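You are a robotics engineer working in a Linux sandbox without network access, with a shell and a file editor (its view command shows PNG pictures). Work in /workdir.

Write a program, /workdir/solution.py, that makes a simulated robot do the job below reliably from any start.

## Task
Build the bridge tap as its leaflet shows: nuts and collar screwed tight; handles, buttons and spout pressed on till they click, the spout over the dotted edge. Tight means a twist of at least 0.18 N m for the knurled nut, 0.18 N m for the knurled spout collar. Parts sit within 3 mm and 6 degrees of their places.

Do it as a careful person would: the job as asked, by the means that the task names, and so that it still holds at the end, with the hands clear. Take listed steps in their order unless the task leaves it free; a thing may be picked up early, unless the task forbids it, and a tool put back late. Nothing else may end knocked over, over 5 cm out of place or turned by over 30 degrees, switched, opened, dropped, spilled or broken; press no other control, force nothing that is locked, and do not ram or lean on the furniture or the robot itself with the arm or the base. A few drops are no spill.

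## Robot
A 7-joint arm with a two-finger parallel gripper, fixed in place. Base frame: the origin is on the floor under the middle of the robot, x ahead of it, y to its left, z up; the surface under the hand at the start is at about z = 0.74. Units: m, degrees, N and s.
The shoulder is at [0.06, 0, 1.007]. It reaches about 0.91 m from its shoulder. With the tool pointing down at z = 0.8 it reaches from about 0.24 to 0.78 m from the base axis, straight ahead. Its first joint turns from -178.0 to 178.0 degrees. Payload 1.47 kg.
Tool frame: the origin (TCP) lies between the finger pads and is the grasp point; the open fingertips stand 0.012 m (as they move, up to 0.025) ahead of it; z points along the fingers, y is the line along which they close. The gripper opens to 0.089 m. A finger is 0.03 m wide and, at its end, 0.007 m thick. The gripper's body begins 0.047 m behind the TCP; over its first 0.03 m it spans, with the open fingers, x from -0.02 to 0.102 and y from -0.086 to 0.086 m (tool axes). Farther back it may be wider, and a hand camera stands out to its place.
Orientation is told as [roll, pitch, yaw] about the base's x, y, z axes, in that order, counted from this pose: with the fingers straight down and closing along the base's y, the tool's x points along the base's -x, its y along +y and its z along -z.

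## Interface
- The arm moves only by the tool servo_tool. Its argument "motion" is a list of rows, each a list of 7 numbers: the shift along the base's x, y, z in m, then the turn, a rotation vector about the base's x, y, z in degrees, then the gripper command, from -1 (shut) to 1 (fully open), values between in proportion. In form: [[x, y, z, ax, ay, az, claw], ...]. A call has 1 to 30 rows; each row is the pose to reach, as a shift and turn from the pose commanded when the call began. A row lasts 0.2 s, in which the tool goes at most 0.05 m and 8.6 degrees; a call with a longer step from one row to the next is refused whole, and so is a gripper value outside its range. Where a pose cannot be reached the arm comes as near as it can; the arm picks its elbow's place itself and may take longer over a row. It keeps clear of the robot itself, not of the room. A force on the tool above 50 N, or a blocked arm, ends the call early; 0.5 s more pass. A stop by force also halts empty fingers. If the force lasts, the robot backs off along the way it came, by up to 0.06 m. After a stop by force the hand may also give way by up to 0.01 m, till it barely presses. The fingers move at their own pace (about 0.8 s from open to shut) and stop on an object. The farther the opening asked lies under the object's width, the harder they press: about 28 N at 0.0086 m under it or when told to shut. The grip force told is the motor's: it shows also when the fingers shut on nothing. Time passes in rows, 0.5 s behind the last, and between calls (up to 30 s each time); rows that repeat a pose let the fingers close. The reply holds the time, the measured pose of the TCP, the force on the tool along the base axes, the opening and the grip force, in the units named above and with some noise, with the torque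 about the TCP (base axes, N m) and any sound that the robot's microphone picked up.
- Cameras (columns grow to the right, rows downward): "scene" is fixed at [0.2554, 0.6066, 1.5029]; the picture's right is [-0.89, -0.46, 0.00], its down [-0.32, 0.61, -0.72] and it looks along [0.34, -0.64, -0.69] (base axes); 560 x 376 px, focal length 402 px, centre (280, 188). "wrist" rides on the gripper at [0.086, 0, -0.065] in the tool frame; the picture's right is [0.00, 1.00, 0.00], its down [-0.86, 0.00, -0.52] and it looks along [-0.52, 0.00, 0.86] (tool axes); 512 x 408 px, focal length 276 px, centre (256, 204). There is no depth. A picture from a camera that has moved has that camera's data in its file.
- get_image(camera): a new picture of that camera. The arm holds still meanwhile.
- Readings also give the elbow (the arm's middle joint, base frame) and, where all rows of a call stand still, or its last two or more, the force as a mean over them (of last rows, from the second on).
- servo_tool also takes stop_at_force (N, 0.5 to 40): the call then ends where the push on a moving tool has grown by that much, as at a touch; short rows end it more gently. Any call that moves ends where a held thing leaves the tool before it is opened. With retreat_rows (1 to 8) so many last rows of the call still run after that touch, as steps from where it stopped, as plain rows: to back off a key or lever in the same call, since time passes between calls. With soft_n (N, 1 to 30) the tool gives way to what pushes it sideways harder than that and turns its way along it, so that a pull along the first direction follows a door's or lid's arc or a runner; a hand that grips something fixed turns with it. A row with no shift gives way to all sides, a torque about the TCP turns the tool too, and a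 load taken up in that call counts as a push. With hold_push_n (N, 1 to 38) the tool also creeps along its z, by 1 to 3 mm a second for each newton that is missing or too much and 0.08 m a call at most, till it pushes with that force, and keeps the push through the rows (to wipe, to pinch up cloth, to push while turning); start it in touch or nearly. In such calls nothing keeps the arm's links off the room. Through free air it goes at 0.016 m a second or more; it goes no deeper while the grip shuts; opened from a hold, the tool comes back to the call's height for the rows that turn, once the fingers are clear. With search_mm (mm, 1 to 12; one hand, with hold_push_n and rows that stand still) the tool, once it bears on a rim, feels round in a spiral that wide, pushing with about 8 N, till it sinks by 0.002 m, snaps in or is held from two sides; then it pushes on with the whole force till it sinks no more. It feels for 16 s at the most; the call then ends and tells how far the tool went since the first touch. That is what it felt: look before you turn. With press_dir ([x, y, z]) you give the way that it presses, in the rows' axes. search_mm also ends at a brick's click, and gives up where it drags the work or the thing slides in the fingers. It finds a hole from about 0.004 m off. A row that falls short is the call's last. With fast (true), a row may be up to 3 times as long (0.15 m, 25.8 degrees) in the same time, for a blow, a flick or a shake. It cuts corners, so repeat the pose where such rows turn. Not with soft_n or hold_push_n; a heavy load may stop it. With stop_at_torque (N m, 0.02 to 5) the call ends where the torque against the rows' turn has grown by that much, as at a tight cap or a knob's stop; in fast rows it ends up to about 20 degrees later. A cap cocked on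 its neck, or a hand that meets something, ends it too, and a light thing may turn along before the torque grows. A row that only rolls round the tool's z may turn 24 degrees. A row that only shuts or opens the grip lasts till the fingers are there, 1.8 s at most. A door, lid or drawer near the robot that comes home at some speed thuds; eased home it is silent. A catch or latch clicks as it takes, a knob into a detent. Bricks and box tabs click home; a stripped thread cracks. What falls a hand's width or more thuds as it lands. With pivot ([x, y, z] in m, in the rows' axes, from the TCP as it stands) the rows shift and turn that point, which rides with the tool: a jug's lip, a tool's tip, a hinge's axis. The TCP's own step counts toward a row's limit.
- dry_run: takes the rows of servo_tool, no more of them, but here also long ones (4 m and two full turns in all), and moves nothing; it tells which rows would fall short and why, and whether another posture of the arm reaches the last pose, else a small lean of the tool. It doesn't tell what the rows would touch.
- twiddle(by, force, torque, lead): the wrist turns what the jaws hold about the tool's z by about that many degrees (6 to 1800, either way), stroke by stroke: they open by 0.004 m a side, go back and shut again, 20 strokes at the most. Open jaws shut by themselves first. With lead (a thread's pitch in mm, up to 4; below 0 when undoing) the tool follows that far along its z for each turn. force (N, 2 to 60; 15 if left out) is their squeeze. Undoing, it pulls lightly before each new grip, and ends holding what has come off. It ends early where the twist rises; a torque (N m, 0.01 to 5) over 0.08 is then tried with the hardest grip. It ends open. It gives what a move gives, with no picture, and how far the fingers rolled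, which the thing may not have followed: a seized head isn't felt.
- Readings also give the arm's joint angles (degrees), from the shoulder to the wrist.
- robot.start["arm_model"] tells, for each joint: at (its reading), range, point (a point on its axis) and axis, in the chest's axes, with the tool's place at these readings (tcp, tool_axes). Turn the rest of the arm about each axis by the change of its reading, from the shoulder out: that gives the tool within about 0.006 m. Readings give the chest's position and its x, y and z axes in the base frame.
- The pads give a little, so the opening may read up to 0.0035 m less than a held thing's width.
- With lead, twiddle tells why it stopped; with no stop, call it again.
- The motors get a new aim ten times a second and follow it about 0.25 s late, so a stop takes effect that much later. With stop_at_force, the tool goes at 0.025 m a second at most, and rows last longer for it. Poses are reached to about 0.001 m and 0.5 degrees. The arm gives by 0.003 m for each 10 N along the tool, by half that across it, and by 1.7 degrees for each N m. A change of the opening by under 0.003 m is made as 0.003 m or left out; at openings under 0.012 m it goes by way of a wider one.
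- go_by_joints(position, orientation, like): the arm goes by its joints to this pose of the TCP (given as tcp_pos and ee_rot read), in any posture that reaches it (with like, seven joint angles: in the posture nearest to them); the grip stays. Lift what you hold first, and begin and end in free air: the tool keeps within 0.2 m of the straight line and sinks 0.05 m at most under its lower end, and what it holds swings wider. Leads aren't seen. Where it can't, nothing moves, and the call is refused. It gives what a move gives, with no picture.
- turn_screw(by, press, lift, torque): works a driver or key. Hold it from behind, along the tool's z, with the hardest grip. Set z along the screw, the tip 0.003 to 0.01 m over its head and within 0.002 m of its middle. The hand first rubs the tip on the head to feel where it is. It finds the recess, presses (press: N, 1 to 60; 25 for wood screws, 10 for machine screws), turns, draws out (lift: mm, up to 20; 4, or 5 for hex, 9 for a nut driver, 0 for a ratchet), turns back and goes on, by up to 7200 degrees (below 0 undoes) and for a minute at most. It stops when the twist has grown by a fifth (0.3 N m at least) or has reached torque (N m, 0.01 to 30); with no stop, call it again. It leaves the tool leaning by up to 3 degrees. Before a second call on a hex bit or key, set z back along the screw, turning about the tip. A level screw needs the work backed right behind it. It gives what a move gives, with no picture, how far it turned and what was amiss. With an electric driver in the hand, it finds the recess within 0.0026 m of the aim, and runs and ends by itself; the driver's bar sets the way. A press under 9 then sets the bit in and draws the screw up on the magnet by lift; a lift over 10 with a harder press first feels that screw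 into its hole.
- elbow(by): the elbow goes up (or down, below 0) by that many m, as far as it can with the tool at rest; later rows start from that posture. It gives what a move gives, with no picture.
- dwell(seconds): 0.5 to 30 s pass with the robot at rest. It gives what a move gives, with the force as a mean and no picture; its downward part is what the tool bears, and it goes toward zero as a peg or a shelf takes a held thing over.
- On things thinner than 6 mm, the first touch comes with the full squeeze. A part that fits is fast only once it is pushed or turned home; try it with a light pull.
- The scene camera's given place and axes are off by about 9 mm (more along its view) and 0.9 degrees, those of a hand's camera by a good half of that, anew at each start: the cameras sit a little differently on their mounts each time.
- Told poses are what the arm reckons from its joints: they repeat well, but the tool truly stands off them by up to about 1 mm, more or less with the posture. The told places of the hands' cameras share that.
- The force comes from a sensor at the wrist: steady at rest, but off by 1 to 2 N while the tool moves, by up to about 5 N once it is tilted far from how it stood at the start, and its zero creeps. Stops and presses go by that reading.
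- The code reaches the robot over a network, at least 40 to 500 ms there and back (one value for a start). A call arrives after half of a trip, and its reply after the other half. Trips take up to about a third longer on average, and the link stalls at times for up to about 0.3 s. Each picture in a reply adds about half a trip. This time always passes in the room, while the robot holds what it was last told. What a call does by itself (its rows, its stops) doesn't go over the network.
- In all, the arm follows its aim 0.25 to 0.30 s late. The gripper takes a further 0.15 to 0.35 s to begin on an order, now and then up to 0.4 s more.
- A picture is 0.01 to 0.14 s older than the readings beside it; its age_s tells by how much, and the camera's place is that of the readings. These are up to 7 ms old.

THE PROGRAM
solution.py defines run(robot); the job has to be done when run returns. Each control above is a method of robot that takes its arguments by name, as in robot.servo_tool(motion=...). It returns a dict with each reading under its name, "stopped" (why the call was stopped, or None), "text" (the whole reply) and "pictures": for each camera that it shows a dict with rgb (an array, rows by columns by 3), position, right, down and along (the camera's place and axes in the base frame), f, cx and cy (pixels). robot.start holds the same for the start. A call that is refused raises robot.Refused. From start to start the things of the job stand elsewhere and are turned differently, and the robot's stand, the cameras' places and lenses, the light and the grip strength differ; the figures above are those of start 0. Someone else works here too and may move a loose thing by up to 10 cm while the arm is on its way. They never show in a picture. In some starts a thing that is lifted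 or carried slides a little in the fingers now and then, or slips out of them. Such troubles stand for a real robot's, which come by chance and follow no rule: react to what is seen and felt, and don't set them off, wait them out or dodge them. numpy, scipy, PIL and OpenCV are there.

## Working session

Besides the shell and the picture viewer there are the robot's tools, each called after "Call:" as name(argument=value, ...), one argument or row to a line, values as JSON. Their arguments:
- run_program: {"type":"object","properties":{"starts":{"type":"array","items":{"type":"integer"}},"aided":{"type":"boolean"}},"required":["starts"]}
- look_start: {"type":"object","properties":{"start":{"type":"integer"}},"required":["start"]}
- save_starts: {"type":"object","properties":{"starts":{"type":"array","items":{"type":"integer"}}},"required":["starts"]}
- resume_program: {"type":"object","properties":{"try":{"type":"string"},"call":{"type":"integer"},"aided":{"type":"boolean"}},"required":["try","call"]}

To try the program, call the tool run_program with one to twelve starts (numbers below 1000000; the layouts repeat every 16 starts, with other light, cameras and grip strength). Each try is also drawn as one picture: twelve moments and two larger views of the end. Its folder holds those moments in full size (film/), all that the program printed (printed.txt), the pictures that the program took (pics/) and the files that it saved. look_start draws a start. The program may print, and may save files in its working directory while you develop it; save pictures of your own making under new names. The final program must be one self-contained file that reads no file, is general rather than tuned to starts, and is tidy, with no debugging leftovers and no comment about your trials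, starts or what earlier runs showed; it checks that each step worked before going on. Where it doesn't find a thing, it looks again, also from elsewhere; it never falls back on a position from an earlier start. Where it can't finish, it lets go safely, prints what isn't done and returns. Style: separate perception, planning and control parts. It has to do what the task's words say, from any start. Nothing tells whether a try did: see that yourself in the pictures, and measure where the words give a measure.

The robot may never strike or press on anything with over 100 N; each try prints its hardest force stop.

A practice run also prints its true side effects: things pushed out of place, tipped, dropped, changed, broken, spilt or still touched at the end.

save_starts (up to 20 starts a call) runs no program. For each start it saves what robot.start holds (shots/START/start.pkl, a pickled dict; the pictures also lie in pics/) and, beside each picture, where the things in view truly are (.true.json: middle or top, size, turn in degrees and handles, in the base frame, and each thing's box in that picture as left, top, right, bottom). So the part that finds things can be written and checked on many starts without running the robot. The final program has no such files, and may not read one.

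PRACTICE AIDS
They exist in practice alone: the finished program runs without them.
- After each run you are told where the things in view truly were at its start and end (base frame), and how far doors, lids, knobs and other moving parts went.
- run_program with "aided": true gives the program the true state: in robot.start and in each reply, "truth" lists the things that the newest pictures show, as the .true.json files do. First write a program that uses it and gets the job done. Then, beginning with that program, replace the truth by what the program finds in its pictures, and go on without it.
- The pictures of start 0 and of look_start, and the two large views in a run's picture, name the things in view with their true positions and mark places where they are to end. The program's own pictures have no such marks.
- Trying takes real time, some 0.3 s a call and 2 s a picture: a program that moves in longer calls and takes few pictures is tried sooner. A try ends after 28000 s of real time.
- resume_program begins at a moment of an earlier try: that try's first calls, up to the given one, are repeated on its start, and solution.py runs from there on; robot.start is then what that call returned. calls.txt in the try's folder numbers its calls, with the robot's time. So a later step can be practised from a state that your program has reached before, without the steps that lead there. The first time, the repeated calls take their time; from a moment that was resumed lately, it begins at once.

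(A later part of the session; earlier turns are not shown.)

```bash
cd /workdir; cat src/36_search.py src/38_scene.py
```

```text
def evidence(shape, poses, view, blur):
    """How well the picture bears out the shape at each of the poses, in millimetres of matching edge."""
    local = (inverse(view.pose) @ poses).astype(np.float32)
    middles = apply(local, shape.middle[None])[:, 0]
    toward_camera = -(middles[:, None] @ local[:, :3, :3])[:, 0]
    table, index = shape.outlines, (toward_camera @ shape.DIRECTIONS.T).argmax(1)
    points = apply(local, table.points[index])
    tangents = table.tangents[index] @ np.swapaxes(local[:, :3, :3], 1, 2)
    du, dv = (tangents[..., i] - tangents[..., 2] * points[..., i] / points[..., 2] for i in (0, 1))
    level = np.abs(BLURS - blur * view.focal / np.median(middles[:, 2])).argmin()
    found = sample(view.edges[level], view.pixels(points))
    edges = ((found[..., 0] * (dv * dv - du * du) - 2 * found[..., 1] * du * dv) / (du * du + dv * dv + 1e-6)).mean(1)
    height, width = view.free.shape
    u, v = np.moveaxis(view.pixels(apply(local, table.face_points[index])).round().astype(int), -1, 0)
    inside = (u >= 0) & (u < width) & (v >= 0) & (v < height)
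    finishes = table.finishes[index]
    mirrors_ground = (table.reflections[index] @ poses[:, 2, :3, None])[..., 0] < 0
    finishes = np.where((finishes == CHROME) & mirrors_ground, MIRRORED_WOOD, finishes)
    faces = (view.finishes[finishes, v.clip(0, height - 1), u.clip(0, width - 1)] * inside).mean(1)
    return (edges - 0.15) * table.length[index] / MM + 0.1 * faces * table.area[index] / MM ** 2


def gap_under(kind, poses, ground):
    """How far the kind floats over the ground at each pose; negative where it would sink in."""
    return distance_to(ground, apply(poses, kind.shape.hull), 0.03).min(1)


def resting(kind, poses, ground):
    """The poses set down on each level of the ground, as far as the kind can lie there."""
    lowest = apply(poses, kind.shape.hull)[..., 2].min(1)
    poses = np.concatenate([shift(z=solid.pose[2, 3] + solid.half[2] - lowest) @ poses for solid in ground
                            if solid.distance(position(poses) * [1, 1, 0] + solid.pose[2, 3] * Z).min() < 0.02])
    return poses[np.abs(gap_under(kind, poses, ground)) < 0.004]


def climb(merit, poses, pivot, stages, freedom=np.ones(6)):
    """Improves the best of the poses by random trials about a pivot in their own frame; returns the very best.

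    merit(poses, blur) scores poses. Each stage gives the blur, how many poses go on, and the trials' spread.
    """
    random = np.random.default_rng(0)
    for blur, count, shift_spread, turn_spread in stages:
        poses = poses[np.argsort(-merit(poses, blur))[:count]]
        for _ in range(2):
            steps = random.normal(size=(len(poses), max(14, 96 // count), 6)) * freedom
            steps *= [shift_spread] * 3 + [turn_spread] * 3
            steps[:, 0] = 0
            trials = nudged(poses[:, None] @ shift_by(pivot), steps) @ shift_by(-pivot)
            scores = merit(trials.reshape(-1, 4, 4), blur).reshape(len(poses), -1)
            poses = trials[np.arange(len(poses)), scores.argmax(1)]
    best = scores.max(1).argmax()
    return poses[best], scores[best].max()


STAGES = [(0.002, 14, 0.0015, 8), (0.0012, 6, 0.001, 5), (0.0006, 3, 0.0005, 3), (0.0003, 1, 0.0003, 2)]


def settle_in(kind, views, seeds, ground, stages):
    """The pose, climbed to from the seeds, in which the kind rests on the ground and best explains the pictures."""
    def merit(poses, blur):
        unrest = np.maximum(np.abs(gap_under(kind, poses, ground)) - 0.0015, 0) / MM
        return np.mean([evidence(kind.shape, poses, view, blur) for view in views], 0) - 4 * unrest

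    batches = (resting(kind, batch @ shift_by(-kind.shape.middle), ground)
               for batch in np.array_split(seeds, len(seeds) // 8000 + 1))
    seeds = np.concatenate([batch[np.argsort(-merit(batch, stages[0][0]))[:100]] for batch in batches if len(batch)])
    return climb(merit, seeds, kind.shape.middle, stages)


def recognise_spout(views, spot, ground, reach):
    """Like recognise, for the spout lying on either side."""
    offsets = np.arange(-reach, reach + MM, 0.014)
    x, y, yaw, side = grid(spot[0] + offsets, spot[1] + offsets, np.arange(0, 360, 10), (90, -90))
    stages = [(0.006, 40, 0.005, 5), (0.004, 14, 0.003, 4), (0.002, 6, 0.002, 2), (0.001, 2, 0.001, 1)]
    return settle_in(SPOUT, views, shift(x, y, spot[2]) @ turn(Z, yaw) @ turn(X, side), ground, stages)


def recognise(kind, views, spot, ground):
    """The pose near the spot in which the kind best explains the pictures, and the evidence for it.

    Close to the spot it is tried in all attitudes; farther off only standing, inverted and lying.
    """
    plain = np.concatenate([[Z, -Z], turn(Z, np.arange(0, 360, 24))[:, :3, 0]])
    spins = turn(Z, np.arange(0, kind.period, 22.5) if kind.period else [0])
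    seeds = []
    for axes, reach in ((sphere_directions(70), 0.008), (plain[:2], 0.028), (plain[2:], 0.02)):
        axes = axes[axes[:, 2] > -0.01] if kind.two_faced else axes
        attitudes = (turn_onto(Z, axes)[:, None] @ spins).reshape(-1, 4, 4)
        x, y = grid(*[np.arange(-reach, reach + MM, 0.004)] * 2)
        places = shift(x + spot[0], y + spot[1], spot[2])[np.hypot(x, y) < reach + MM]
        seeds.append((places[:, None] @ attitudes).reshape(-1, 4, 4))
    return settle_in(kind, views, np.concatenate(seeds), ground, STAGES)


def part_matches(kind, views, pose, reach, solids=()):
    matches = []
    for view in views:
        outline = kind.shape.outline(position(inverse(pose) @ view.pose))
        matches.append(match_edges(view, outline.points, outline.tangents, pose, reach, solids))
    return matches


def fit_part(kind, views, pose, spreads, reaches=(2, 1.5, 1.5), solids=()):
    """The pose refined on the pictures' edges, free by the spreads, and the share of the kind's edges found."""
    middle = shift_by(kind.shape.middle)

    def pose_of(values):
        return nudged(pose @ middle, values) @ inverse(middle)

    values, share = fit_edges(lambda trial, reach: part_matches(kind, views, trial, reach, solids),
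                              pose_of, spreads, reaches)
    return pose_of(values), share


def share_in_place(kind, views, pose, solids=()):
    """The share of the kind's edges that the pictures show where that pose puts them."""
    return fit_part(kind, views, pose, [0.0003] * 3 + [0.5] * 3, (1.5, 1.5), solids)[1]


def uprightness(part, views, solids):
    """By how much more of its edges are found with a two-faced part taken as it is than taken upside down."""
    spreads = [0.001, 0.001, 0.0003, 0.5, 0.5, 0.001]
    upright, flipped = (fit_part(part.kind, views, pose, spreads, solids=solids)[1]
                        for pose in (part.pose, part.pose @ part.kind.flip))
    return upright - flipped


def find_on_socket(kind, views, home, rise, solids):
    """Where a part sits between its home and `rise` above that; and its evidence times its share of edges found."""
    def merit(poses, blur):
        return np.mean([evidence(kind.shape, poses, view, blur) for view in views], 0)

    height, yaw = grid(np.arange(0, rise, 0.002), np.arange(0, kind.period or 1, 7.5))
    tilts = np.concatenate([[np.eye(4)], turn_by(14 * turn(Z, np.arange(0, 360, 60))[:, :3, 0])])
    seeds = ((home @ shift(z=height) @ turn(Z, yaw))[:, None] @ tilts).reshape(-1, 4, 4)
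    near, far = (fit_part(kind, views, start, [0.001] * 3 + [2] * 3, solids=solids)
                 for start in (home, climb(merit, seeds, kind.shape.middle, STAGES[1:])[0]))
    pose, share = far if far[1] > near[1] + 0.1 else near
    return pose, merit(pose[None], 0.0005)[0] * share


def find_spout_on_socket(views, home, rise, solids):
    """Like find_on_socket for the spout, which may have swivelled, and leans toward its outlet till it is home."""
    height, yaw, lean = grid(np.arange(0, rise, 0.004), np.arange(0, 360, 4), (0, 3, 6))
    seeds = home @ shift(z=height + 0.025) @ turn(Z, yaw) @ turn(Y, lean) @ shift(z=-0.025)
    scores = np.mean([evidence(SPOUT.shape, seeds, view, 0.003) for view in views], 0)
    fits = [fit_part(SPOUT, views, seed, [0.003] * 3 + [2] * 3, (6, 4, 2, 1.5, 1.5), solids)
            for seed in seeds[np.argsort(-scores)[:4]]]
    return max(fits, key=lambda fit: fit[1])


def slipped(pose, opening, slips):
    """The pose, in the tool frame, of a held part once it has slid down its axis and swung between the pads.

    The third measure of a slip, toward one of the pads, only takes up small errors of the camera and the grip.
    """
    slide, swing, aside = np.moveaxis(slips, -1, 0)
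    pads = shift(z=tip_reach(opening) - 0.006)
    return shift(y=aside) @ pads @ turn(Y, swing) @ inverse(pads) @ pose @ shift(z=-slide)


def fit_slip(held, view, start):
    """The slip near the start that best lays a held part over the picture, and the share of edges found."""
    kind = SPIGOT if held.kind is SPOUT else held.kind
    values, share = fit_edges(lambda pose, reach: part_matches(kind, [view], pose, reach),
                              lambda values: view.tool @ slipped(held.pose, view.opening, start + values),
                              (0.002, 3, 0.001), (3, 2, 1.5, 1.5))
    return start + values, share


def find_slip(held, view, before):
    """Like fit_slip, over all likely slips; a big change from the one before must explain the picture better."""
    kind, swings = (SPIGOT, np.arange(-24, 25, 0.75)) if held.kind is SPOUT else (held.kind, np.arange(-24, 25, 3))
    changes = np.stack(grid(np.arange(-3, 16) * MM, swings, (-MM, 0, MM)), -1)
    scores = evidence(kind.shape, view.tool @ slipped(held.pose, view.opening, before + changes), view, 0.0005)
    is_small = (np.abs(changes[:, 0]) < 0.0025) & (np.abs(changes[:, 1]) * held.kind.height < 0.3)
    near, far = (max((fit_slip(held, view, before + change) for change in starts), key=lambda fit: fit[1])
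                 for starts in ([np.zeros(3), changes[is_small][scores[is_small].argmax()]],
                                changes[np.argsort(-scores)[:3]]))
    return far if far[1] > near[1] + 0.1 else near

def fit_plate(shape, views, pose, reaches, spreads, solids):
    """The pose of a flat rectangle refined on its rim, and the share of the rim that was found."""
    rim = shape.creases.any(1)

    def rim_matches(trial, reach):
        return [match_edges(view, shape.points[rim], shape.creases[rim], trial, reach, solids) for view in views]

    values, share = fit_edges(rim_matches, lambda values: nudged(pose, values), spreads, reaches)
    return nudged(pose, values), share


def find_leaflet(views, board, solids):
    """Looks behind the board for a leaning sheet that is paper inside and wood in front; gives its foot's pose."""
    x, y, yaw = grid(np.arange(0.13, 0.3, 0.01), np.arange(-0.24, 0.241, 0.012), np.arange(-12, 13, 3))
    feet = board @ shift(x, y, -BOARD_THICKNESS) @ turn(Z, yaw)
    inside = apply(LEAFLET_LEAN, np.stack(grid(np.linspace(-0.135, 0.135, 5), np.linspace(-0.197, 0.197, 7), 0), -1))
    outside = apply(LEAFLET_LEAN, np.stack(np.c_[grid(np.linspace(-0.135, 0.135, 7), (-0.223, 0.223), 0),
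                                                grid(-0.163, np.linspace(-0.197, 0.197, 9), 0)], -1))
    score = 0
    for view in views:
        paper = blurred(view.finishes[CHROME] - 0.2 * view.free, 2) * view.uncovered(solids)
        for sign, points in ((1, inside), (-1, outside)):
            score += sign * sample(paper, view.project(apply(feet, points))).sum(1)
    return feet[score.argmax()]


def level_map(views, images, cells, solids):
    """The images laid onto the cells and averaged, nearer views counting more; and how well each cell is seen."""
    total, seen = 0, 0
    for view, image in zip(views, images):
        layers = np.dstack([image, view.free * view.uncovered(solids)])
        values, weights = np.moveaxis(sample(layers, view.project(cells)), -1, 0)
        weights = weights * (0.3 / norm(cells - position(view.pose))) ** 2
        total, seen = total + weights * values, seen + weights
    return total / np.maximum(seen, 1e-6), seen


def find_cloths(views, board, solids):
    """Boxes around the big blue patches beside the board."""
    size = 0.01
    x, y = np.meshgrid(np.arange(-0.6, 0.6, size), np.arange(-0.8, 0.8, size), indexing="ij")
    local = np.stack([x, y, 0 * x], -1)
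    blue, seen = level_map(views, [view.finishes[BLUE] for view in views], apply(board, local), solids)
    labels, count = ndimage.label(ndimage.binary_opening((blue > 0.3) & (seen > 0), np.ones((4, 4))))
    patches = [local[labels == label] / MM for label in range(1, count + 1)]
    return [box(*np.transpose([patch.min(0) - 12, patch.max(0) + [12, 12, 90]])).moved(board) for patch in patches]


@dataclass(eq=False)
class Part:
    kind: Kind
    pose: np.ndarray
    evidence: float = np.inf                          # 0 for a doubtful find, infinite for a part put there
    views: list = field(default_factory=list)         # from close by

    @property
    def solids(self):
        return moved(self.kind.solids, self.pose)

    @property
    def middle(self):
        return apply(self.pose, self.kind.shape.middle[None])[0]

    @property
    def stands(self):
        return tilt_of(self.pose) < 1


class Scene:
    """What is known of the workplace."""

    LEAST_EVIDENCE = 30
    LEAST_SHARE = 0.27       # of a part's edges that must be found in place

    def __init__(self):
        self.body = None
        self.board = None
        self.surroundings = []
        self.loose = []
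        self.mounted = []            # parts whose poses are given in the body's frame
        self.keep_out = []           # solids around where the spout may be, as long as that isn't known
        self.unknown_below = NOMINAL_BOARD_HEIGHT + 0.27

    def ground(self):
        """The table, the board and the body's slab."""
        if self.board is None:
            return []
        return [box((-1500, 1500), (-1500, 1500), (-100, -BOARD_THICKNESS / MM)).moved(self.board),
                box((-125, 125), (-370, 370), (-40, 0)).moved(self.board), BODY_SOLIDS[0].moved(self.body)]

    def tap(self):
        """The body with what is mounted on it."""
        return moved(BODY_SOLIDS + [solid for part in self.mounted for solid in part.solids], self.body)

    def fixtures(self):
        spouts = [solid for part in self.loose if part.kind is SPOUT for solid in part.solids]
        return self.tap() + moved(STAND_SOLIDS, self.board) + self.surroundings + spouts

    def standing(self, without=None):
        """Everything that stands on the ground, but for one loose part."""
        if self.board is None:
            return []
        return (self.tap() + moved(STAND_SOLIDS, self.board) + self.surroundings
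                + [solid for part in self.loose if part is not without for solid in part.solids])

    def solids(self, without=None):
        return self.ground()[:2] + self.standing(without) + self.keep_out

    def forget(self, part):
        self.loose = [other for other in self.loose if other is not part]

    def map_fixtures(self, views):
        """Finds the board, the spout on its stand, the leaflet and any cloth."""
        solids = moved(BODY_SOLIDS + STAND_SOLIDS + moved(SPOUT.solids, SPOUT_ON_STAND), self.body)
        self.board, _ = fit_plate(BOARD_TOP, views, self.body, (10, 6, 3, 2), [0.01, 0.01, 1e-4, 0.01, 0.01, 2], solids)
        sheet, _ = fit_plate(LEAFLET_SHEET, views, find_leaflet(views, self.board, solids) @ LEAFLET_LEAN,
                             (10, 7, 5, 3, 2), [0.01, 0.01, 0.003, 0.5, 0.5, 2], solids)
        leaflet = moved(LEAFLET_SOLIDS, sheet @ inverse(LEAFLET_LEAN))
        self.surroundings = leaflet + find_cloths(views, self.board, solids + leaflet)
        self.loose = [Part(SPOUT, self.board @ SPOUT_ON_STAND)]

    def map_parts(self, views, hiding=(), least_seen=0.2):
        """Forgets the small parts whose places the pictures show bare, and takes in those that are new."""
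        size = 0.003
        x, y = np.meshgrid(np.arange(-0.34, 0.34, size), np.arange(-0.56, 0.56, size), indexing="ij")
        cells = apply(self.board, np.stack([x, y, 0 * x + 0.005], -1))
        fixtures = self.fixtures() + list(hiding)
        foreign, seen = level_map(views, [view.foreign for view in views], cells, fixtures)
        seen = seen > least_seen
        foreign = blurred(foreign * seen, 0.006 / size)
        for part in self.loose:
            near = norm((cells - part.middle)[..., :2]) < 0.014
            if part.kind is not SPOUT and near.any() and seen[near].all() and foreign[near].max() < 0.15:
                self.forget(part)
        peaks = (foreign == ndimage.maximum_filter(foreign, 7)) & (foreign > 0.36)
        for spot in cells[peaks][np.argsort(-foreign[peaks])]:
            showing = sorted((view for view in views if view.shows(spot[None], fixtures)[0]),
                             key=lambda view: norm(position(view.pose) - spot))
            for _ in range(2):
                part = showing and not self._explains(spot, showing) and self.identify(showing[:3], spot)
                if not part:
                    break
                self.loose.append(part)

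    def _explains(self, spot, views):
        """Whether one of the cameras sees a known part in front of the spot."""
        distances = np.arange(-0.02, 0.06, 0.004)[:, None]
        rays = np.array([spot + distances * unit(position(view.pose) - spot) for view in views])
        return distance_to([solid for part in self.loose for solid in part.solids], rays).min() < 0.005

    def identify(self, views, spot, kinds=SMALL_KINDS):
        """The part near the spot that best explains what the known parts leave unexplained; or None.

        From close by, enough of its edges must be found in place. From afar, a doubtful part is returned as well.
        """
        known = [solid for part in self.loose if part.kind is not SPOUT and norm(part.middle - spot) < 0.1
                 for solid in part.solids]
        views, standing = [view.without(known) for view in views], self.standing()
        is_far, found = norm(position(views[0].pose) - spot) > 0.3, {}
        for _ in range(2):
            parts = [Part(kind, *recognise(kind, views, spot, self.ground())) for kind in kinds]
            for part in sorted(parts, key=lambda part: -part.evidence)[:3]:
                sunk = -distance_to(standing, apply(part.pose, part.kind.skin)).min()
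                if part.evidence > self.LEAST_EVIDENCE and sunk < 0.012 and distance_to(standing, part.middle) > 0.003:
                    found[part] = fit_part(part.kind, views, part.pose, [0.001] * 3 + [4] * 3, solids=standing)[1]
            best = max(found, key=lambda part: part.evidence * found[part], default=None)
            if best is None or found[best] > self.LEAST_SHARE:
                return best
            spot = best.middle
        return replace(best, evidence=0.0) if is_far else None

    def refine(self, part, views):
        """Fits a loose part's pose closely; one that is nearly upright is taken to stand on the ground."""
        kind, solids = part.kind, self.standing(part)
        if kind is SPOUT:
            return self._refine_spout(part, views, solids)
        if not part.stands:
            part.pose, _ = fit_part(kind, views, part.pose, [0.001] * 3 + [4] * 3, solids=solids)
        levels = np.array([solid.pose[2, 3] + solid.half[2] for solid in self.ground()])
        level = levels[np.abs(levels - part.pose[2, 3]).argmin()]
        if tilt_of(part.pose) < 10 and abs(level - part.pose[2, 3]) < 0.004:
            upright = placed_at(turn(Z, yaw_of(part.pose)), part.middle * [1, 1, 0] + level * Z)
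            spreads = [0.002, 0.002, 1e-4, 0.001, 0.001, 4 if kind.period else 0.001]
            part.pose, _ = fit_part(kind, views, upright, spreads, (3, 2, 1.5), solids)

    def _refine_spout(self, spout, views, solids):
        """A spout that seems to lie flat is taken to do so, unless that suits the pictures clearly less well."""
        level, free, reaches = [0.003, 0.003, 1e-4, 0.001, 0.001, 2], [0.003] * 3 + [2] * 3, (8, 5, 3, 2, 1.5)
        spout.pose, share = fit_part(SPOUT, views, spout.pose, level if spout.stands else free, reaches, solids)
        if abs(spout.pose[2, 1]) > 0.98:
            flat = (shift_by(spout.middle) @ turn(Z, yaw_of(spout.pose)) @ turn(X, 90.7 * np.sign(spout.pose[2, 1]))
                    @ shift_by(-SPOUT.shape.middle))
            for pose in resting(SPOUT, flat[None], self.ground()):
                pose, flat_share = fit_part(SPOUT, views, pose, level, reaches, solids)
                if flat_share > share - 0.08:
                    spout.pose, share = pose, flat_share + 0.08
```

```bash
cd /workdir; cat src/80_observer.py; cat dev/harness.py
```

```text
class Observer:
    """Takes the camera to where it can see, and keeps the scene up to date."""

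    OVERVIEW = [(0, 0), (-0.1, -0.3), (0.12, -0.3), (0.16, 0), (0.12, 0.28), (-0.1, 0.3), (-0.14, 0)]
    LEAST_SCORES = {SEAT: 40, NUT: 42, BUSH: 20, COLLAR: 60}      # for the kinds that a bare socket resembles

    def __init__(self, mover):
        self.mover = mover
        self.arm, self.paths, self.scene = mover.arm, mover.paths, mover.scene
        self.camera = Camera()
        self.slip_at_grip = None

    def snap(self):
        return View(self.arm.picture(), self.camera, self.arm.pose, self.arm.opening)

    def look(self, target, distance, slant, count=1, subject=None, earlier=()):
        """Pictures of the target from up to `count` different sides, with the fingers opened out of the way."""
        views, sights = [], [unit(target - position(view.pose)) for view in earlier]
        for _ in range(count + 2):
            points = self.arm.points()
            if not self.arm.held:
                points = np.concatenate([points, hand_points(FULL_OPENING)])
            tool = self.paths.viewpoint(target, distance, points, self.arm.joints, sights, slant, subject)
            if tool is None:
                break
            sights.append(unit(target - apply(tool, CAMERA_PLACE[None])[0]))
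            if self.paths.route(self.arm.joints, tool, self.arm.points(), self.scene.solids()) is not None:
                self.mover.travel(tool)
                if not self.arm.held and self.arm.asked_opening < FULL_OPENING:
                    self.arm.open_to(FULL_OPENING)
                views.append(self.snap())
            if len(views) == count:
                break
        return views

    def look_over(self, frame, places, distance):
        return [view for x, y in places for view in self.look(position(frame @ shift(x, y)), distance, 5)]

    def survey(self):
        """Finds the tap, then everything around it, and calibrates the camera on the way."""
        self.arm.rise(max(0, self.scene.unknown_below + 0.07 - self.arm.pose[2, 3]))
        self.scene.body, views = self._find_body()
        views += self.look_over(self.scene.body, self.OVERVIEW, 0.4)
        self.scene.body, _ = fit_body(views, self.scene.body, (6, 4, 2), (0.008, 0.008, 0.008, 3))
        self.scene.map_fixtures(views)
        self.scene.unknown_below = self.scene.board[2, 3] + 0.06
        near = self.look(position(self.scene.body @ shift(z=0.11)), 0.18, 33, 3)
        for side, slant in product((RED_SIDE, BLUE_SIDE), (10, 35)):
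            near += self.look(position(self.scene.body @ shift(0, side * MM, 0.11)), 0.15, slant, earlier=near[-3:])
        self.scene.body, share = calibrate(self.camera, near, self.scene.body)
        if share < 0.35:
            raise Setback("the pictures of the tap's body don't agree")
        self.scene.map_fixtures(views)
        self.scene.map_parts(views)
        self.scene.unknown_below = 0

    def _find_body(self):
        """Looks first where the scene camera points, then all over the arm's reach."""
        fixed = self.arm.robot.start["pictures"]["scene"]
        eye, along = np.array(fixed["position"]), np.array(fixed["along"])
        first = eye + along * (NOMINAL_BOARD_HEIGHT - eye[2]) / along[2]
        ring = position(turn(Z, [0, -30, 30, -60, 60, -15, 15, -45, 45]) @ shift(0.62, 0, NOMINAL_BOARD_HEIGHT))
        views = []
        for target in [first, first, *ring]:
            views += self.look(target, 0.4, 15, earlier=views[-1:])
            body = find_body(views[-3:], NOMINAL_BOARD_HEIGHT)
            if body is not None:
                return body, views
        raise Setback("the tap's body is not to be seen")

    def find(self, kind):
        """A loose part of that kind, looked at from close by just now. Where none is known, it is searched for."""
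        def promise(part):
            return (part.kind is kind, part.evidence > 0, np.isinf(part.evidence),
                    -tilt_of(part.pose) / 300 - norm(part.middle - self.paths.kinematics.shoulder))

        for search in (lambda: self.sweep(1), self.doubt_all, lambda: self.search_slab(kind),
                       lambda: self.sweep(1.6), self.doubt_all, None):
            for _ in range(20):
                likely = [part for part in self.scene.loose if part.kind is kind or part.evidence == 0]
                if not likely:
                    break
                part = self.inspect(max(likely, key=promise))
                if part and part.kind is kind:
                    return part
            if search:
                search()
        raise Unfinished(f"no {kind.name} is to be found")

    def doubt_all(self):
        """Marks every small part that was seen only from afar for a closer look."""
        for part in self.scene.loose:
            if part.kind is not SPOUT and not part.views:
                part.evidence = 0.0

    def search_slab(self, kind):
        """Looks for a part that has come to lie on the body's slab, among the pillars."""
        for side in (RED_SIDE, MIDDLE, BLUE_SIDE):
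            middle = self.scene.body @ shift(0, side * MM, 0.055)
            views = self.look(position(middle), 0.19, 35, 3)
            for spot in position(middle @ shift(*grid((-0.036, 0, 0.036), (-0.025, 0.025)))):
                part = views and self.scene.identify(views, spot, [kind])
                if part:
                    return self.scene.loose.append(part)

    def sweep(self, spread):
        """Looks over the board and its surroundings once more, from lower down."""
        lengthwise = np.linspace(-0.34, 0.34, 5) * np.sqrt(spread)
        places = [(-0.12 * spread, y) for y in lengthwise] + [(0.11, y) for y in lengthwise[::-1]]
        self.scene.map_parts(self.look_over(self.scene.board, places, 0.26 * np.sqrt(spread)))

    def inspect(self, guess):
        """Looks at a part from three sides; returns what truly lies there, if anything does."""
        if guess.kind is SPOUT:
            return self._inspect_spout(guess)
        views = self.look(guess.middle, 0.16, 30, 3, guess)
        self.scene.forget(guess)
        part = self.scene.identify(views, guess.middle) if views else None
        if part and part.evidence > 0:
            is_lying = abs(tilt_of(part.pose) - 90) < 20
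            if part.kind.two_faced and axis_of(part.pose) @ (axis_of(guess.pose) if is_lying else Z) < 0:
                part.pose = part.pose @ part.kind.flip
            part.views = views
            self.scene.refine(part, views)
            self.scene.loose.append(part)
        if views:
            self.scene.map_parts(views)
        if part is None and guess.evidence > 0:
            self.search_below(guess)
        return part if part in self.scene.loose else None

    def uprightness(self, part):
        """Looks very closely at a standing two-faced part; the result is low if its chamfer is on top."""
        views = self.look(part.middle, 0.115, 35, 3, part)
        return uprightness(part, part.views + views, self.scene.standing(part))

    def _inspect_spout(self, spout):
        """The spout is looked for where it was last, and then as lying farther and farther around there."""
        for reach in (0, 0.14, 0.28):
            if reach:
                views = self.look(spout.middle, 0.3 + reach / 2, 15, 3, spout)
                spout.pose, _ = recognise_spout(views, spout.middle * [1, 1, 0] + self.scene.board[2, 3] * Z,
                                                self.scene.ground(), reach)
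            spout.views = self.look(spout.middle, 0.26, 45 if tilt_of(spout.pose) < 10 else 25, 3, spout)
            before = spout.pose
            self.scene.refine(spout, spout.views)
            if share_in_place(SPOUT, spout.views, spout.pose, self.scene.standing(spout)) > Scene.LEAST_SHARE:
                self.scene.loose = [part for part in self.scene.loose
                                    if part is spout or distance_to(spout.solids, part.middle) > 0.005]
                self.scene.keep_out = []
                return spout
            spout.pose = before
        raise Unfinished("the spout is not to be found")

    def search_below(self, lost):
        """Looks from well above for a part that has left the fingers or its place."""
        spot = lost.middle * [1, 1, 0] + (self.scene.board[2, 3] + 0.01) * Z
        if lost.kind is SPOUT:
            self.scene.loose.append(Part(SPOUT, shift_by(spot) @ turn(X, 90) @ shift_by(-SPOUT.shape.middle)))
        else:
            self.scene.map_parts(self.look(spot, 0.3, 15, 3))

    def confirm(self, part):
        """A last look at a part from the standoff: it must still be there."""
        view, solids = self.snap(), self.scene.standing(part)
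        now, *before = (evidence(part.kind.shape, part.pose[None], each, 0.001)[0] for each in [view] + part.views)
        if part.kind is SPOUT:
            may_be_gone = share_in_place(SPOUT, [view], part.pose, solids) < Scene.LEAST_SHARE
        else:
            may_be_gone = view.shows(part.middle[None], solids)[0]
        if may_be_gone and now < 0.3 * np.mean(before):
            if part.kind is not SPOUT:
                self.scene.forget(part)
                self.search_below(part)
            raise Setback(f"the {part.kind.name} is no longer where it was")
        self.scene.refine(part, part.views + [view])

    def examine(self, kind, home, rise):
        """The part of that kind that sits between its home and `rise` above that, if there is one."""
        if kind is SPOUT:
            return self._examine_spout(home, rise)
        part = Part(kind, home @ shift(z=rise / 2))
        self.scene.loose = [other for other in self.scene.loose if norm(other.middle - part.middle) > 0.03] + [part]
        try:
            views = self.look(part.middle, 0.16, 40, 2, part)
        finally:
            self.scene.forget(part)
        if not views:
            raise Setback(f"the camera can't get near the {kind.name}'s place")
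        pose, score = find_on_socket(kind, views, home, rise, self.scene.tap())
        return Part(kind, pose, score, views) if score > self.LEAST_SCORES.get(kind, 12) else None

    def _examine_spout(self, home, rise):
        """Till the spout is found, here or elsewhere, the arm keeps out of all the room in which it may stand."""
        sweep = moved(SPOUT_SWEEP, home)
        self.scene.keep_out = moved(SPOUT.solids, home) + moved(SPOUT.solids, home @ shift(z=rise))
        refuge = self.paths.refuge(self.arm.pose, self.arm.points(), self.scene.solids() + sweep)
        if refuge is None:
            raise Setback("the hand can't get away from the spout's place")
        self.mover.travel(refuge)
        self.scene.keep_out = sweep
        known = next((part for part in self.scene.loose if part.kind is SPOUT), None)
        views = self.look(position(home) + 0.15 * Z, 0.3, 45, 3, known)
        if not views:
            raise Setback("the camera can't get near the spout's place")
        pose, share = find_spout_on_socket(views, home, rise, self.scene.tap())
        if share < 0.35:
            if not known:
                self.search_below(Part(SPOUT, home))
            return None
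        self.scene.forget(known)
        self.scene.keep_out = []
        return Part(SPOUT, pose, share, views)

    def locate_body(self, view):
        """Refines the body's pose on one picture, taken from the working posture; tells whether that bore it out."""
        hiding = [solid for part in self.scene.mounted for solid in moved(part.solids, self.scene.body)]
        hiding += moved(self.arm.held.solids, view.tool)
        body, share = fit_body([view], self.scene.body, (4, 3, 2, 1.5), (0.002, 0.002, 0.0001, 0.5), hiding)
        if share > 0.3:
            self.scene.body = body
        return share > 0.3

    def relocate_body(self):
        """Looks for the body afresh, in case it has been moved."""
        before = self.scene.body
        views = self.look(position(before), 0.36, 15, 3)
        body = find_body(views, before[2, 3])
        if body is None:
            raise Setback("the tap's body is not to be seen")
        body, _ = fit_body(views, shift(z=before[2, 3] - body[2, 3]) @ body, (6, 4, 2, 1.5), (0.008, 0.008, 0.0001, 3))
        if norm(apply(body, BODY_EDGES[0]) - apply(before, BODY_EDGES[0])).max() > 0.003:
            self.scene.body = body

    def note_grip(self):
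        """Looks at a small part just gripped, so that later pictures can be compared with this one."""
        if self.arm.held.kind is not SPOUT:
            self.slip_at_grip, _ = fit_slip(self.arm.held, self.snap(), np.zeros(3))

    def locate_held(self, view):
        """Finds how the held part has slipped in the fingers, as far as that shows; it must still be held well."""
        held = self.arm.held
        if held.kind is SPOUT:
            slip, share = find_slip(held, view, np.zeros(3))
            slip *= [1, abs(slip[1]) > 1.2, 0]
            is_well_held = share > 0.3 and -0.006 < slip[0] < 0.018 and abs(slip[1]) < 6
        else:
            slip = find_slip(held, view, self.slip_at_grip)[0] - self.slip_at_grip
            slip *= [abs(slip[0]) > 0.002, abs(slip[1]) * held.kind.height > 0.11, 0]
            is_well_held = abs(slip[0]) < 0.008 and abs(slip[1]) < 9
        held.pose = slipped(held.pose, view.opening, slip)
        if not is_well_held:
            raise Setback(f"the {held.kind.name} has slipped in the fingers")
# development wrapper: runs src/*.py with tracing and saves every view
import sys,glob,pickle,time,traceback,functools,os
G=globals()
for f in sorted(glob.glob('/workdir/src/*.py')): exec(compile(open(f).read(),f,'exec'),G)
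np.set_printoptions(precision=1,suppress=True,linewidth=200)
S=dict(shots=[],b=None,truth={},calls=0,depth=0)
def fmt(v):
    if isinstance(v,Part): return '<%s %s tilt %.0f %s>'%(v.kind.name,(v.middle*1e3).round(1),tilt_of(v.pose),'e%.0f'%v.evidence)
    if isinstance(v,(Step,Kind)): return v.name
    if isinstance(v,Grasp): return '<g w%.0f/%.0f lean %.0f>'%(v.width*1e3,v.opening*1e3,lean_of(v.pose))
    if isinstance(v,View): return 'view'
    if isinstance(v,np.ndarray) and v.shape==(4,4): return '%s t%.0f y%.0f'%((position(v)*1e3).round(1),tilt_of(v),yaw_of(v))
    if isinstance(v,np.ndarray): return '' if v.size==7 else str((v*1e3).round(1))
    if isinstance(v,(tuple,list)): return '('+', '.join(map(fmt,v))+')'
    if isinstance(v,float): return '%.4f'%v
    return getattr(v,'__name__',None) or str(v)
def state():
    a=S['b'].arm; r=a.reading
    return 'tcp %s w%.1f F%s'%((position(a.pose)*1e3).round(1),a.opening*1e3,a.force.round(0))
def trace(cls,name,st=False):
    f=getattr(cls,name)
    @functools.wraps(f)
    def g(self,*a,**k):
        t=time.process_time(); c=S['calls']
        try: r=f(self,*a,**k)
        except (Setback,Unfinished) as e:
            print('#%d %ds %s(%s) !! %s | %s'%(S['calls'],S['b'].arm.reading['time_s'],name,', '.join(map(fmt,a)),e,state())); raise
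        print('#%d %ds %s(%s) -> %s %s%s'%(S['calls'],S['b'].arm.reading['time_s'],name,', '.join(map(fmt,a)),fmt(r) if r is not None else '',state() if st else '',' cpu%.0f'%(time.process_time()-t) if time.process_time()-t>4 else '')); return r
    setattr(cls,name,g)
for n in('feel_down','press','screw','grip'): trace(Arm,n,True)
for n in('upright','restanding','slanted','dragging'): trace(GraspPlanner,n)
for n in('inspect','sweep','survey','search_below','uprightness','examine','search_slab','doubt_all'): trace(Observer,n)
for n in('hover_over','hindrance','press_on_top','press_on_arch','regrip','free_seat'): trace(Builder,n)
trace(Mover,'put_down',True); trace(Mover,'drag',True)
_snap=Observer.snap
def snap(self):
    v=_snap(self); fr=[f.name for f in traceback.extract_stack() if '/src/' in f.filename]; b=S['b']
    tag=[n for n in fr if n not in('look','look_over','keep_trying','build','run','mount','fetch')]
    S['shots'].append(dict(S['pic'],tag='/'.join(tag),tool=v.tool,opening=v.opening,truth=S['last_truth'],step=len(LEAFLET)-len(b.to_do),corr=self.camera.correction.copy(),body=b.scene.body,call=S['calls'],
        held=b.arm.held and (b.arm.held.kind.name,b.arm.held.pose.copy()),joints=b.arm.joints)); return v
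Observer.snap=snap
TN={'valve seat':'seat','red cartridge':'red tap','blue cartridge':'blue tap','knurled nut':'nut','valve shroud':'shroud','cross handle':'handle','red button':'red index','blue button':'blue index','spout bush':'bush','spout collar':'collar','spout':'swan'}
def true_near(p,name=None):
    T=[t for t in S['last_truth'] or [] if not t['name'].startswith('tap ') and (name is None or TN[name] in t['name'])]
    if not T: return 'true ?'
    t=min(T,key=lambda t:norm(np.array(t['centre'])-p)); return ' TRUE %s d%s tilt %s yaw %s'%(t['name'] if name is None else '',((np.array(t['centre'])-p)*1e3).round(1),t.get('tilt'),t.get('yaw'))
def after(cls,name,msg):
    f=getattr(cls,name)
    def g(self,*a,**k):
        b=S['b']; pre=(b.scene.body,b.arm.held and b.arm.held.pose.copy())
        try: return f(self,*a,**k)
        finally: print('   ',name,msg(b,pre,*a))
    setattr(cls,name,g)
K=np.array([1e3,1e3,1e3,1,1,1])
after(Observer,'locate_body',lambda b,pre,v:step_between(pre[0],b.scene.body)*K)
after(Observer,'locate_held',lambda b,pre,v:'%s ref %s %s'%(step_between(pre[1],b.arm.held.pose)*K,b.observer.slip_at_grip is not None and b.observer.slip_at_grip*[1e3,1,1e3],true_near(apply(v.tool,b.arm.held.middle[None])[0],b.arm.held.kind.name)))
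after(Observer,'confirm',lambda b,pre,p:fmt(p)+true_near(p.middle))

class Spy:
    def __init__(s,r): s.r=r; s.start=r.start; s.Refused=r.Refused
    def __getattr__(s,n):
        def g(**k):
            S['calls']+=1
            try: r=getattr(s.r,n)(**k)
            except s.r.Refused as e: print('   REFUSED',n,str(e)[:200]); raise
            if n=='get_image': S['pic']=r['pictures']['wrist']; S['last_truth']=r.get('truth')
            h=[l for l in r['text'].splitlines() if l.startswith('heard') or 'out of reach' in l]
            if h or (r.get('stopped') and 'as much as was asked' not in r['stopped']): print('   #%d'%S['calls'],n,r.get('stopped'),h,r.get('fingers rolled',''))
            return r
        return g
FIRST=G.get('FIRST',0); VERBOSE=G.get('VERBOSE',())
_survey=Observer.survey
def survey(self):
    _survey(self); b=S['b']
    while len(LEAFLET)-len(b.to_do)<FIRST:
        st=b.to_do.pop(0); b.scene.mounted.append(Part(st.kind,st.place))
Observer.survey=survey
_slide=Arm.slide
def slide(self,*a,**k):
    r=_slide(self,*a,**k)
    if sys._getframe(1).f_code.co_name in VERBOSE: print('      ',sys._getframe(1).f_code.co_name,state(),np.round(self.reading['wrist_torque'],2).tolist())
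    return r
Arm.slide=slide
_init=Builder.__init__
def init(self,robot): _init(self,robot); S['b']=self
Builder.__init__=init
import random
def inject(start):
    R=random.Random(str(start['pictures']['scene']['position'])); todo={'weak':{R.choice([14,-1]),R.choice([2,3,8,9,10,12])},'slip':{R.choice([0,3,5,7,9,11,12,13])}|({14} if R.random()<.5 else set()),'screw':{R.choice([4,5,13])}}
    print('INJECT',todo); idx=lambda:len(LEAFLET)-len(S['b'].to_do)
    def due(k):
        if idx() in todo[k]: todo[k].remove(idx()); print('   INJECTED',k); return True
    f1=Builder.fasten
    def fasten(self,step,home):
        if due('weak'): self.arm.open_to(self.arm.grasp.opening); self.arm.withdraw(.05); raise Setback('INJECTED not home')
        if due('screw'): self.arm.screw(self.TIGHT,self.THREAD_PITCH,1); self.arm.withdraw(.05); raise Setback('INJECTED not tight')
        return f1(self,step,home)
    Builder.fasten=fasten
    f2=Observer.locate_held
    def locate_held(self,view):
        f2(self,view)
        if due('slip'): raise Setback('INJECTED slip')
    Observer.locate_held=locate_held
_run=run
def run(robot):
    out=sys.stdout; sys.stdout=open('log.txt','w',buffering=1); err=''
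    if G.get('INJECT'): inject(robot.start)
    try: _run(Spy(robot))
    except Exception as e: traceback.print_exc(file=sys.stdout); err=repr(e)
    finally:
        pickle.dump(dict(shots=S['shots'],start=robot.start),open('data.pkl','wb')); sys.stdout=out
        L=open('log.txt').read().splitlines(); print('mounted',sum(l.startswith('mounted') for l in L),'retries',sum(l.startswith('trying') for l in L),[l[:100] for l in L if l.startswith('stopped')],err,'t%d rss%d'%(S['b'].arm.reading['time_s'],__import__('resource').getrusage(0).ru_maxrss/1024))
```

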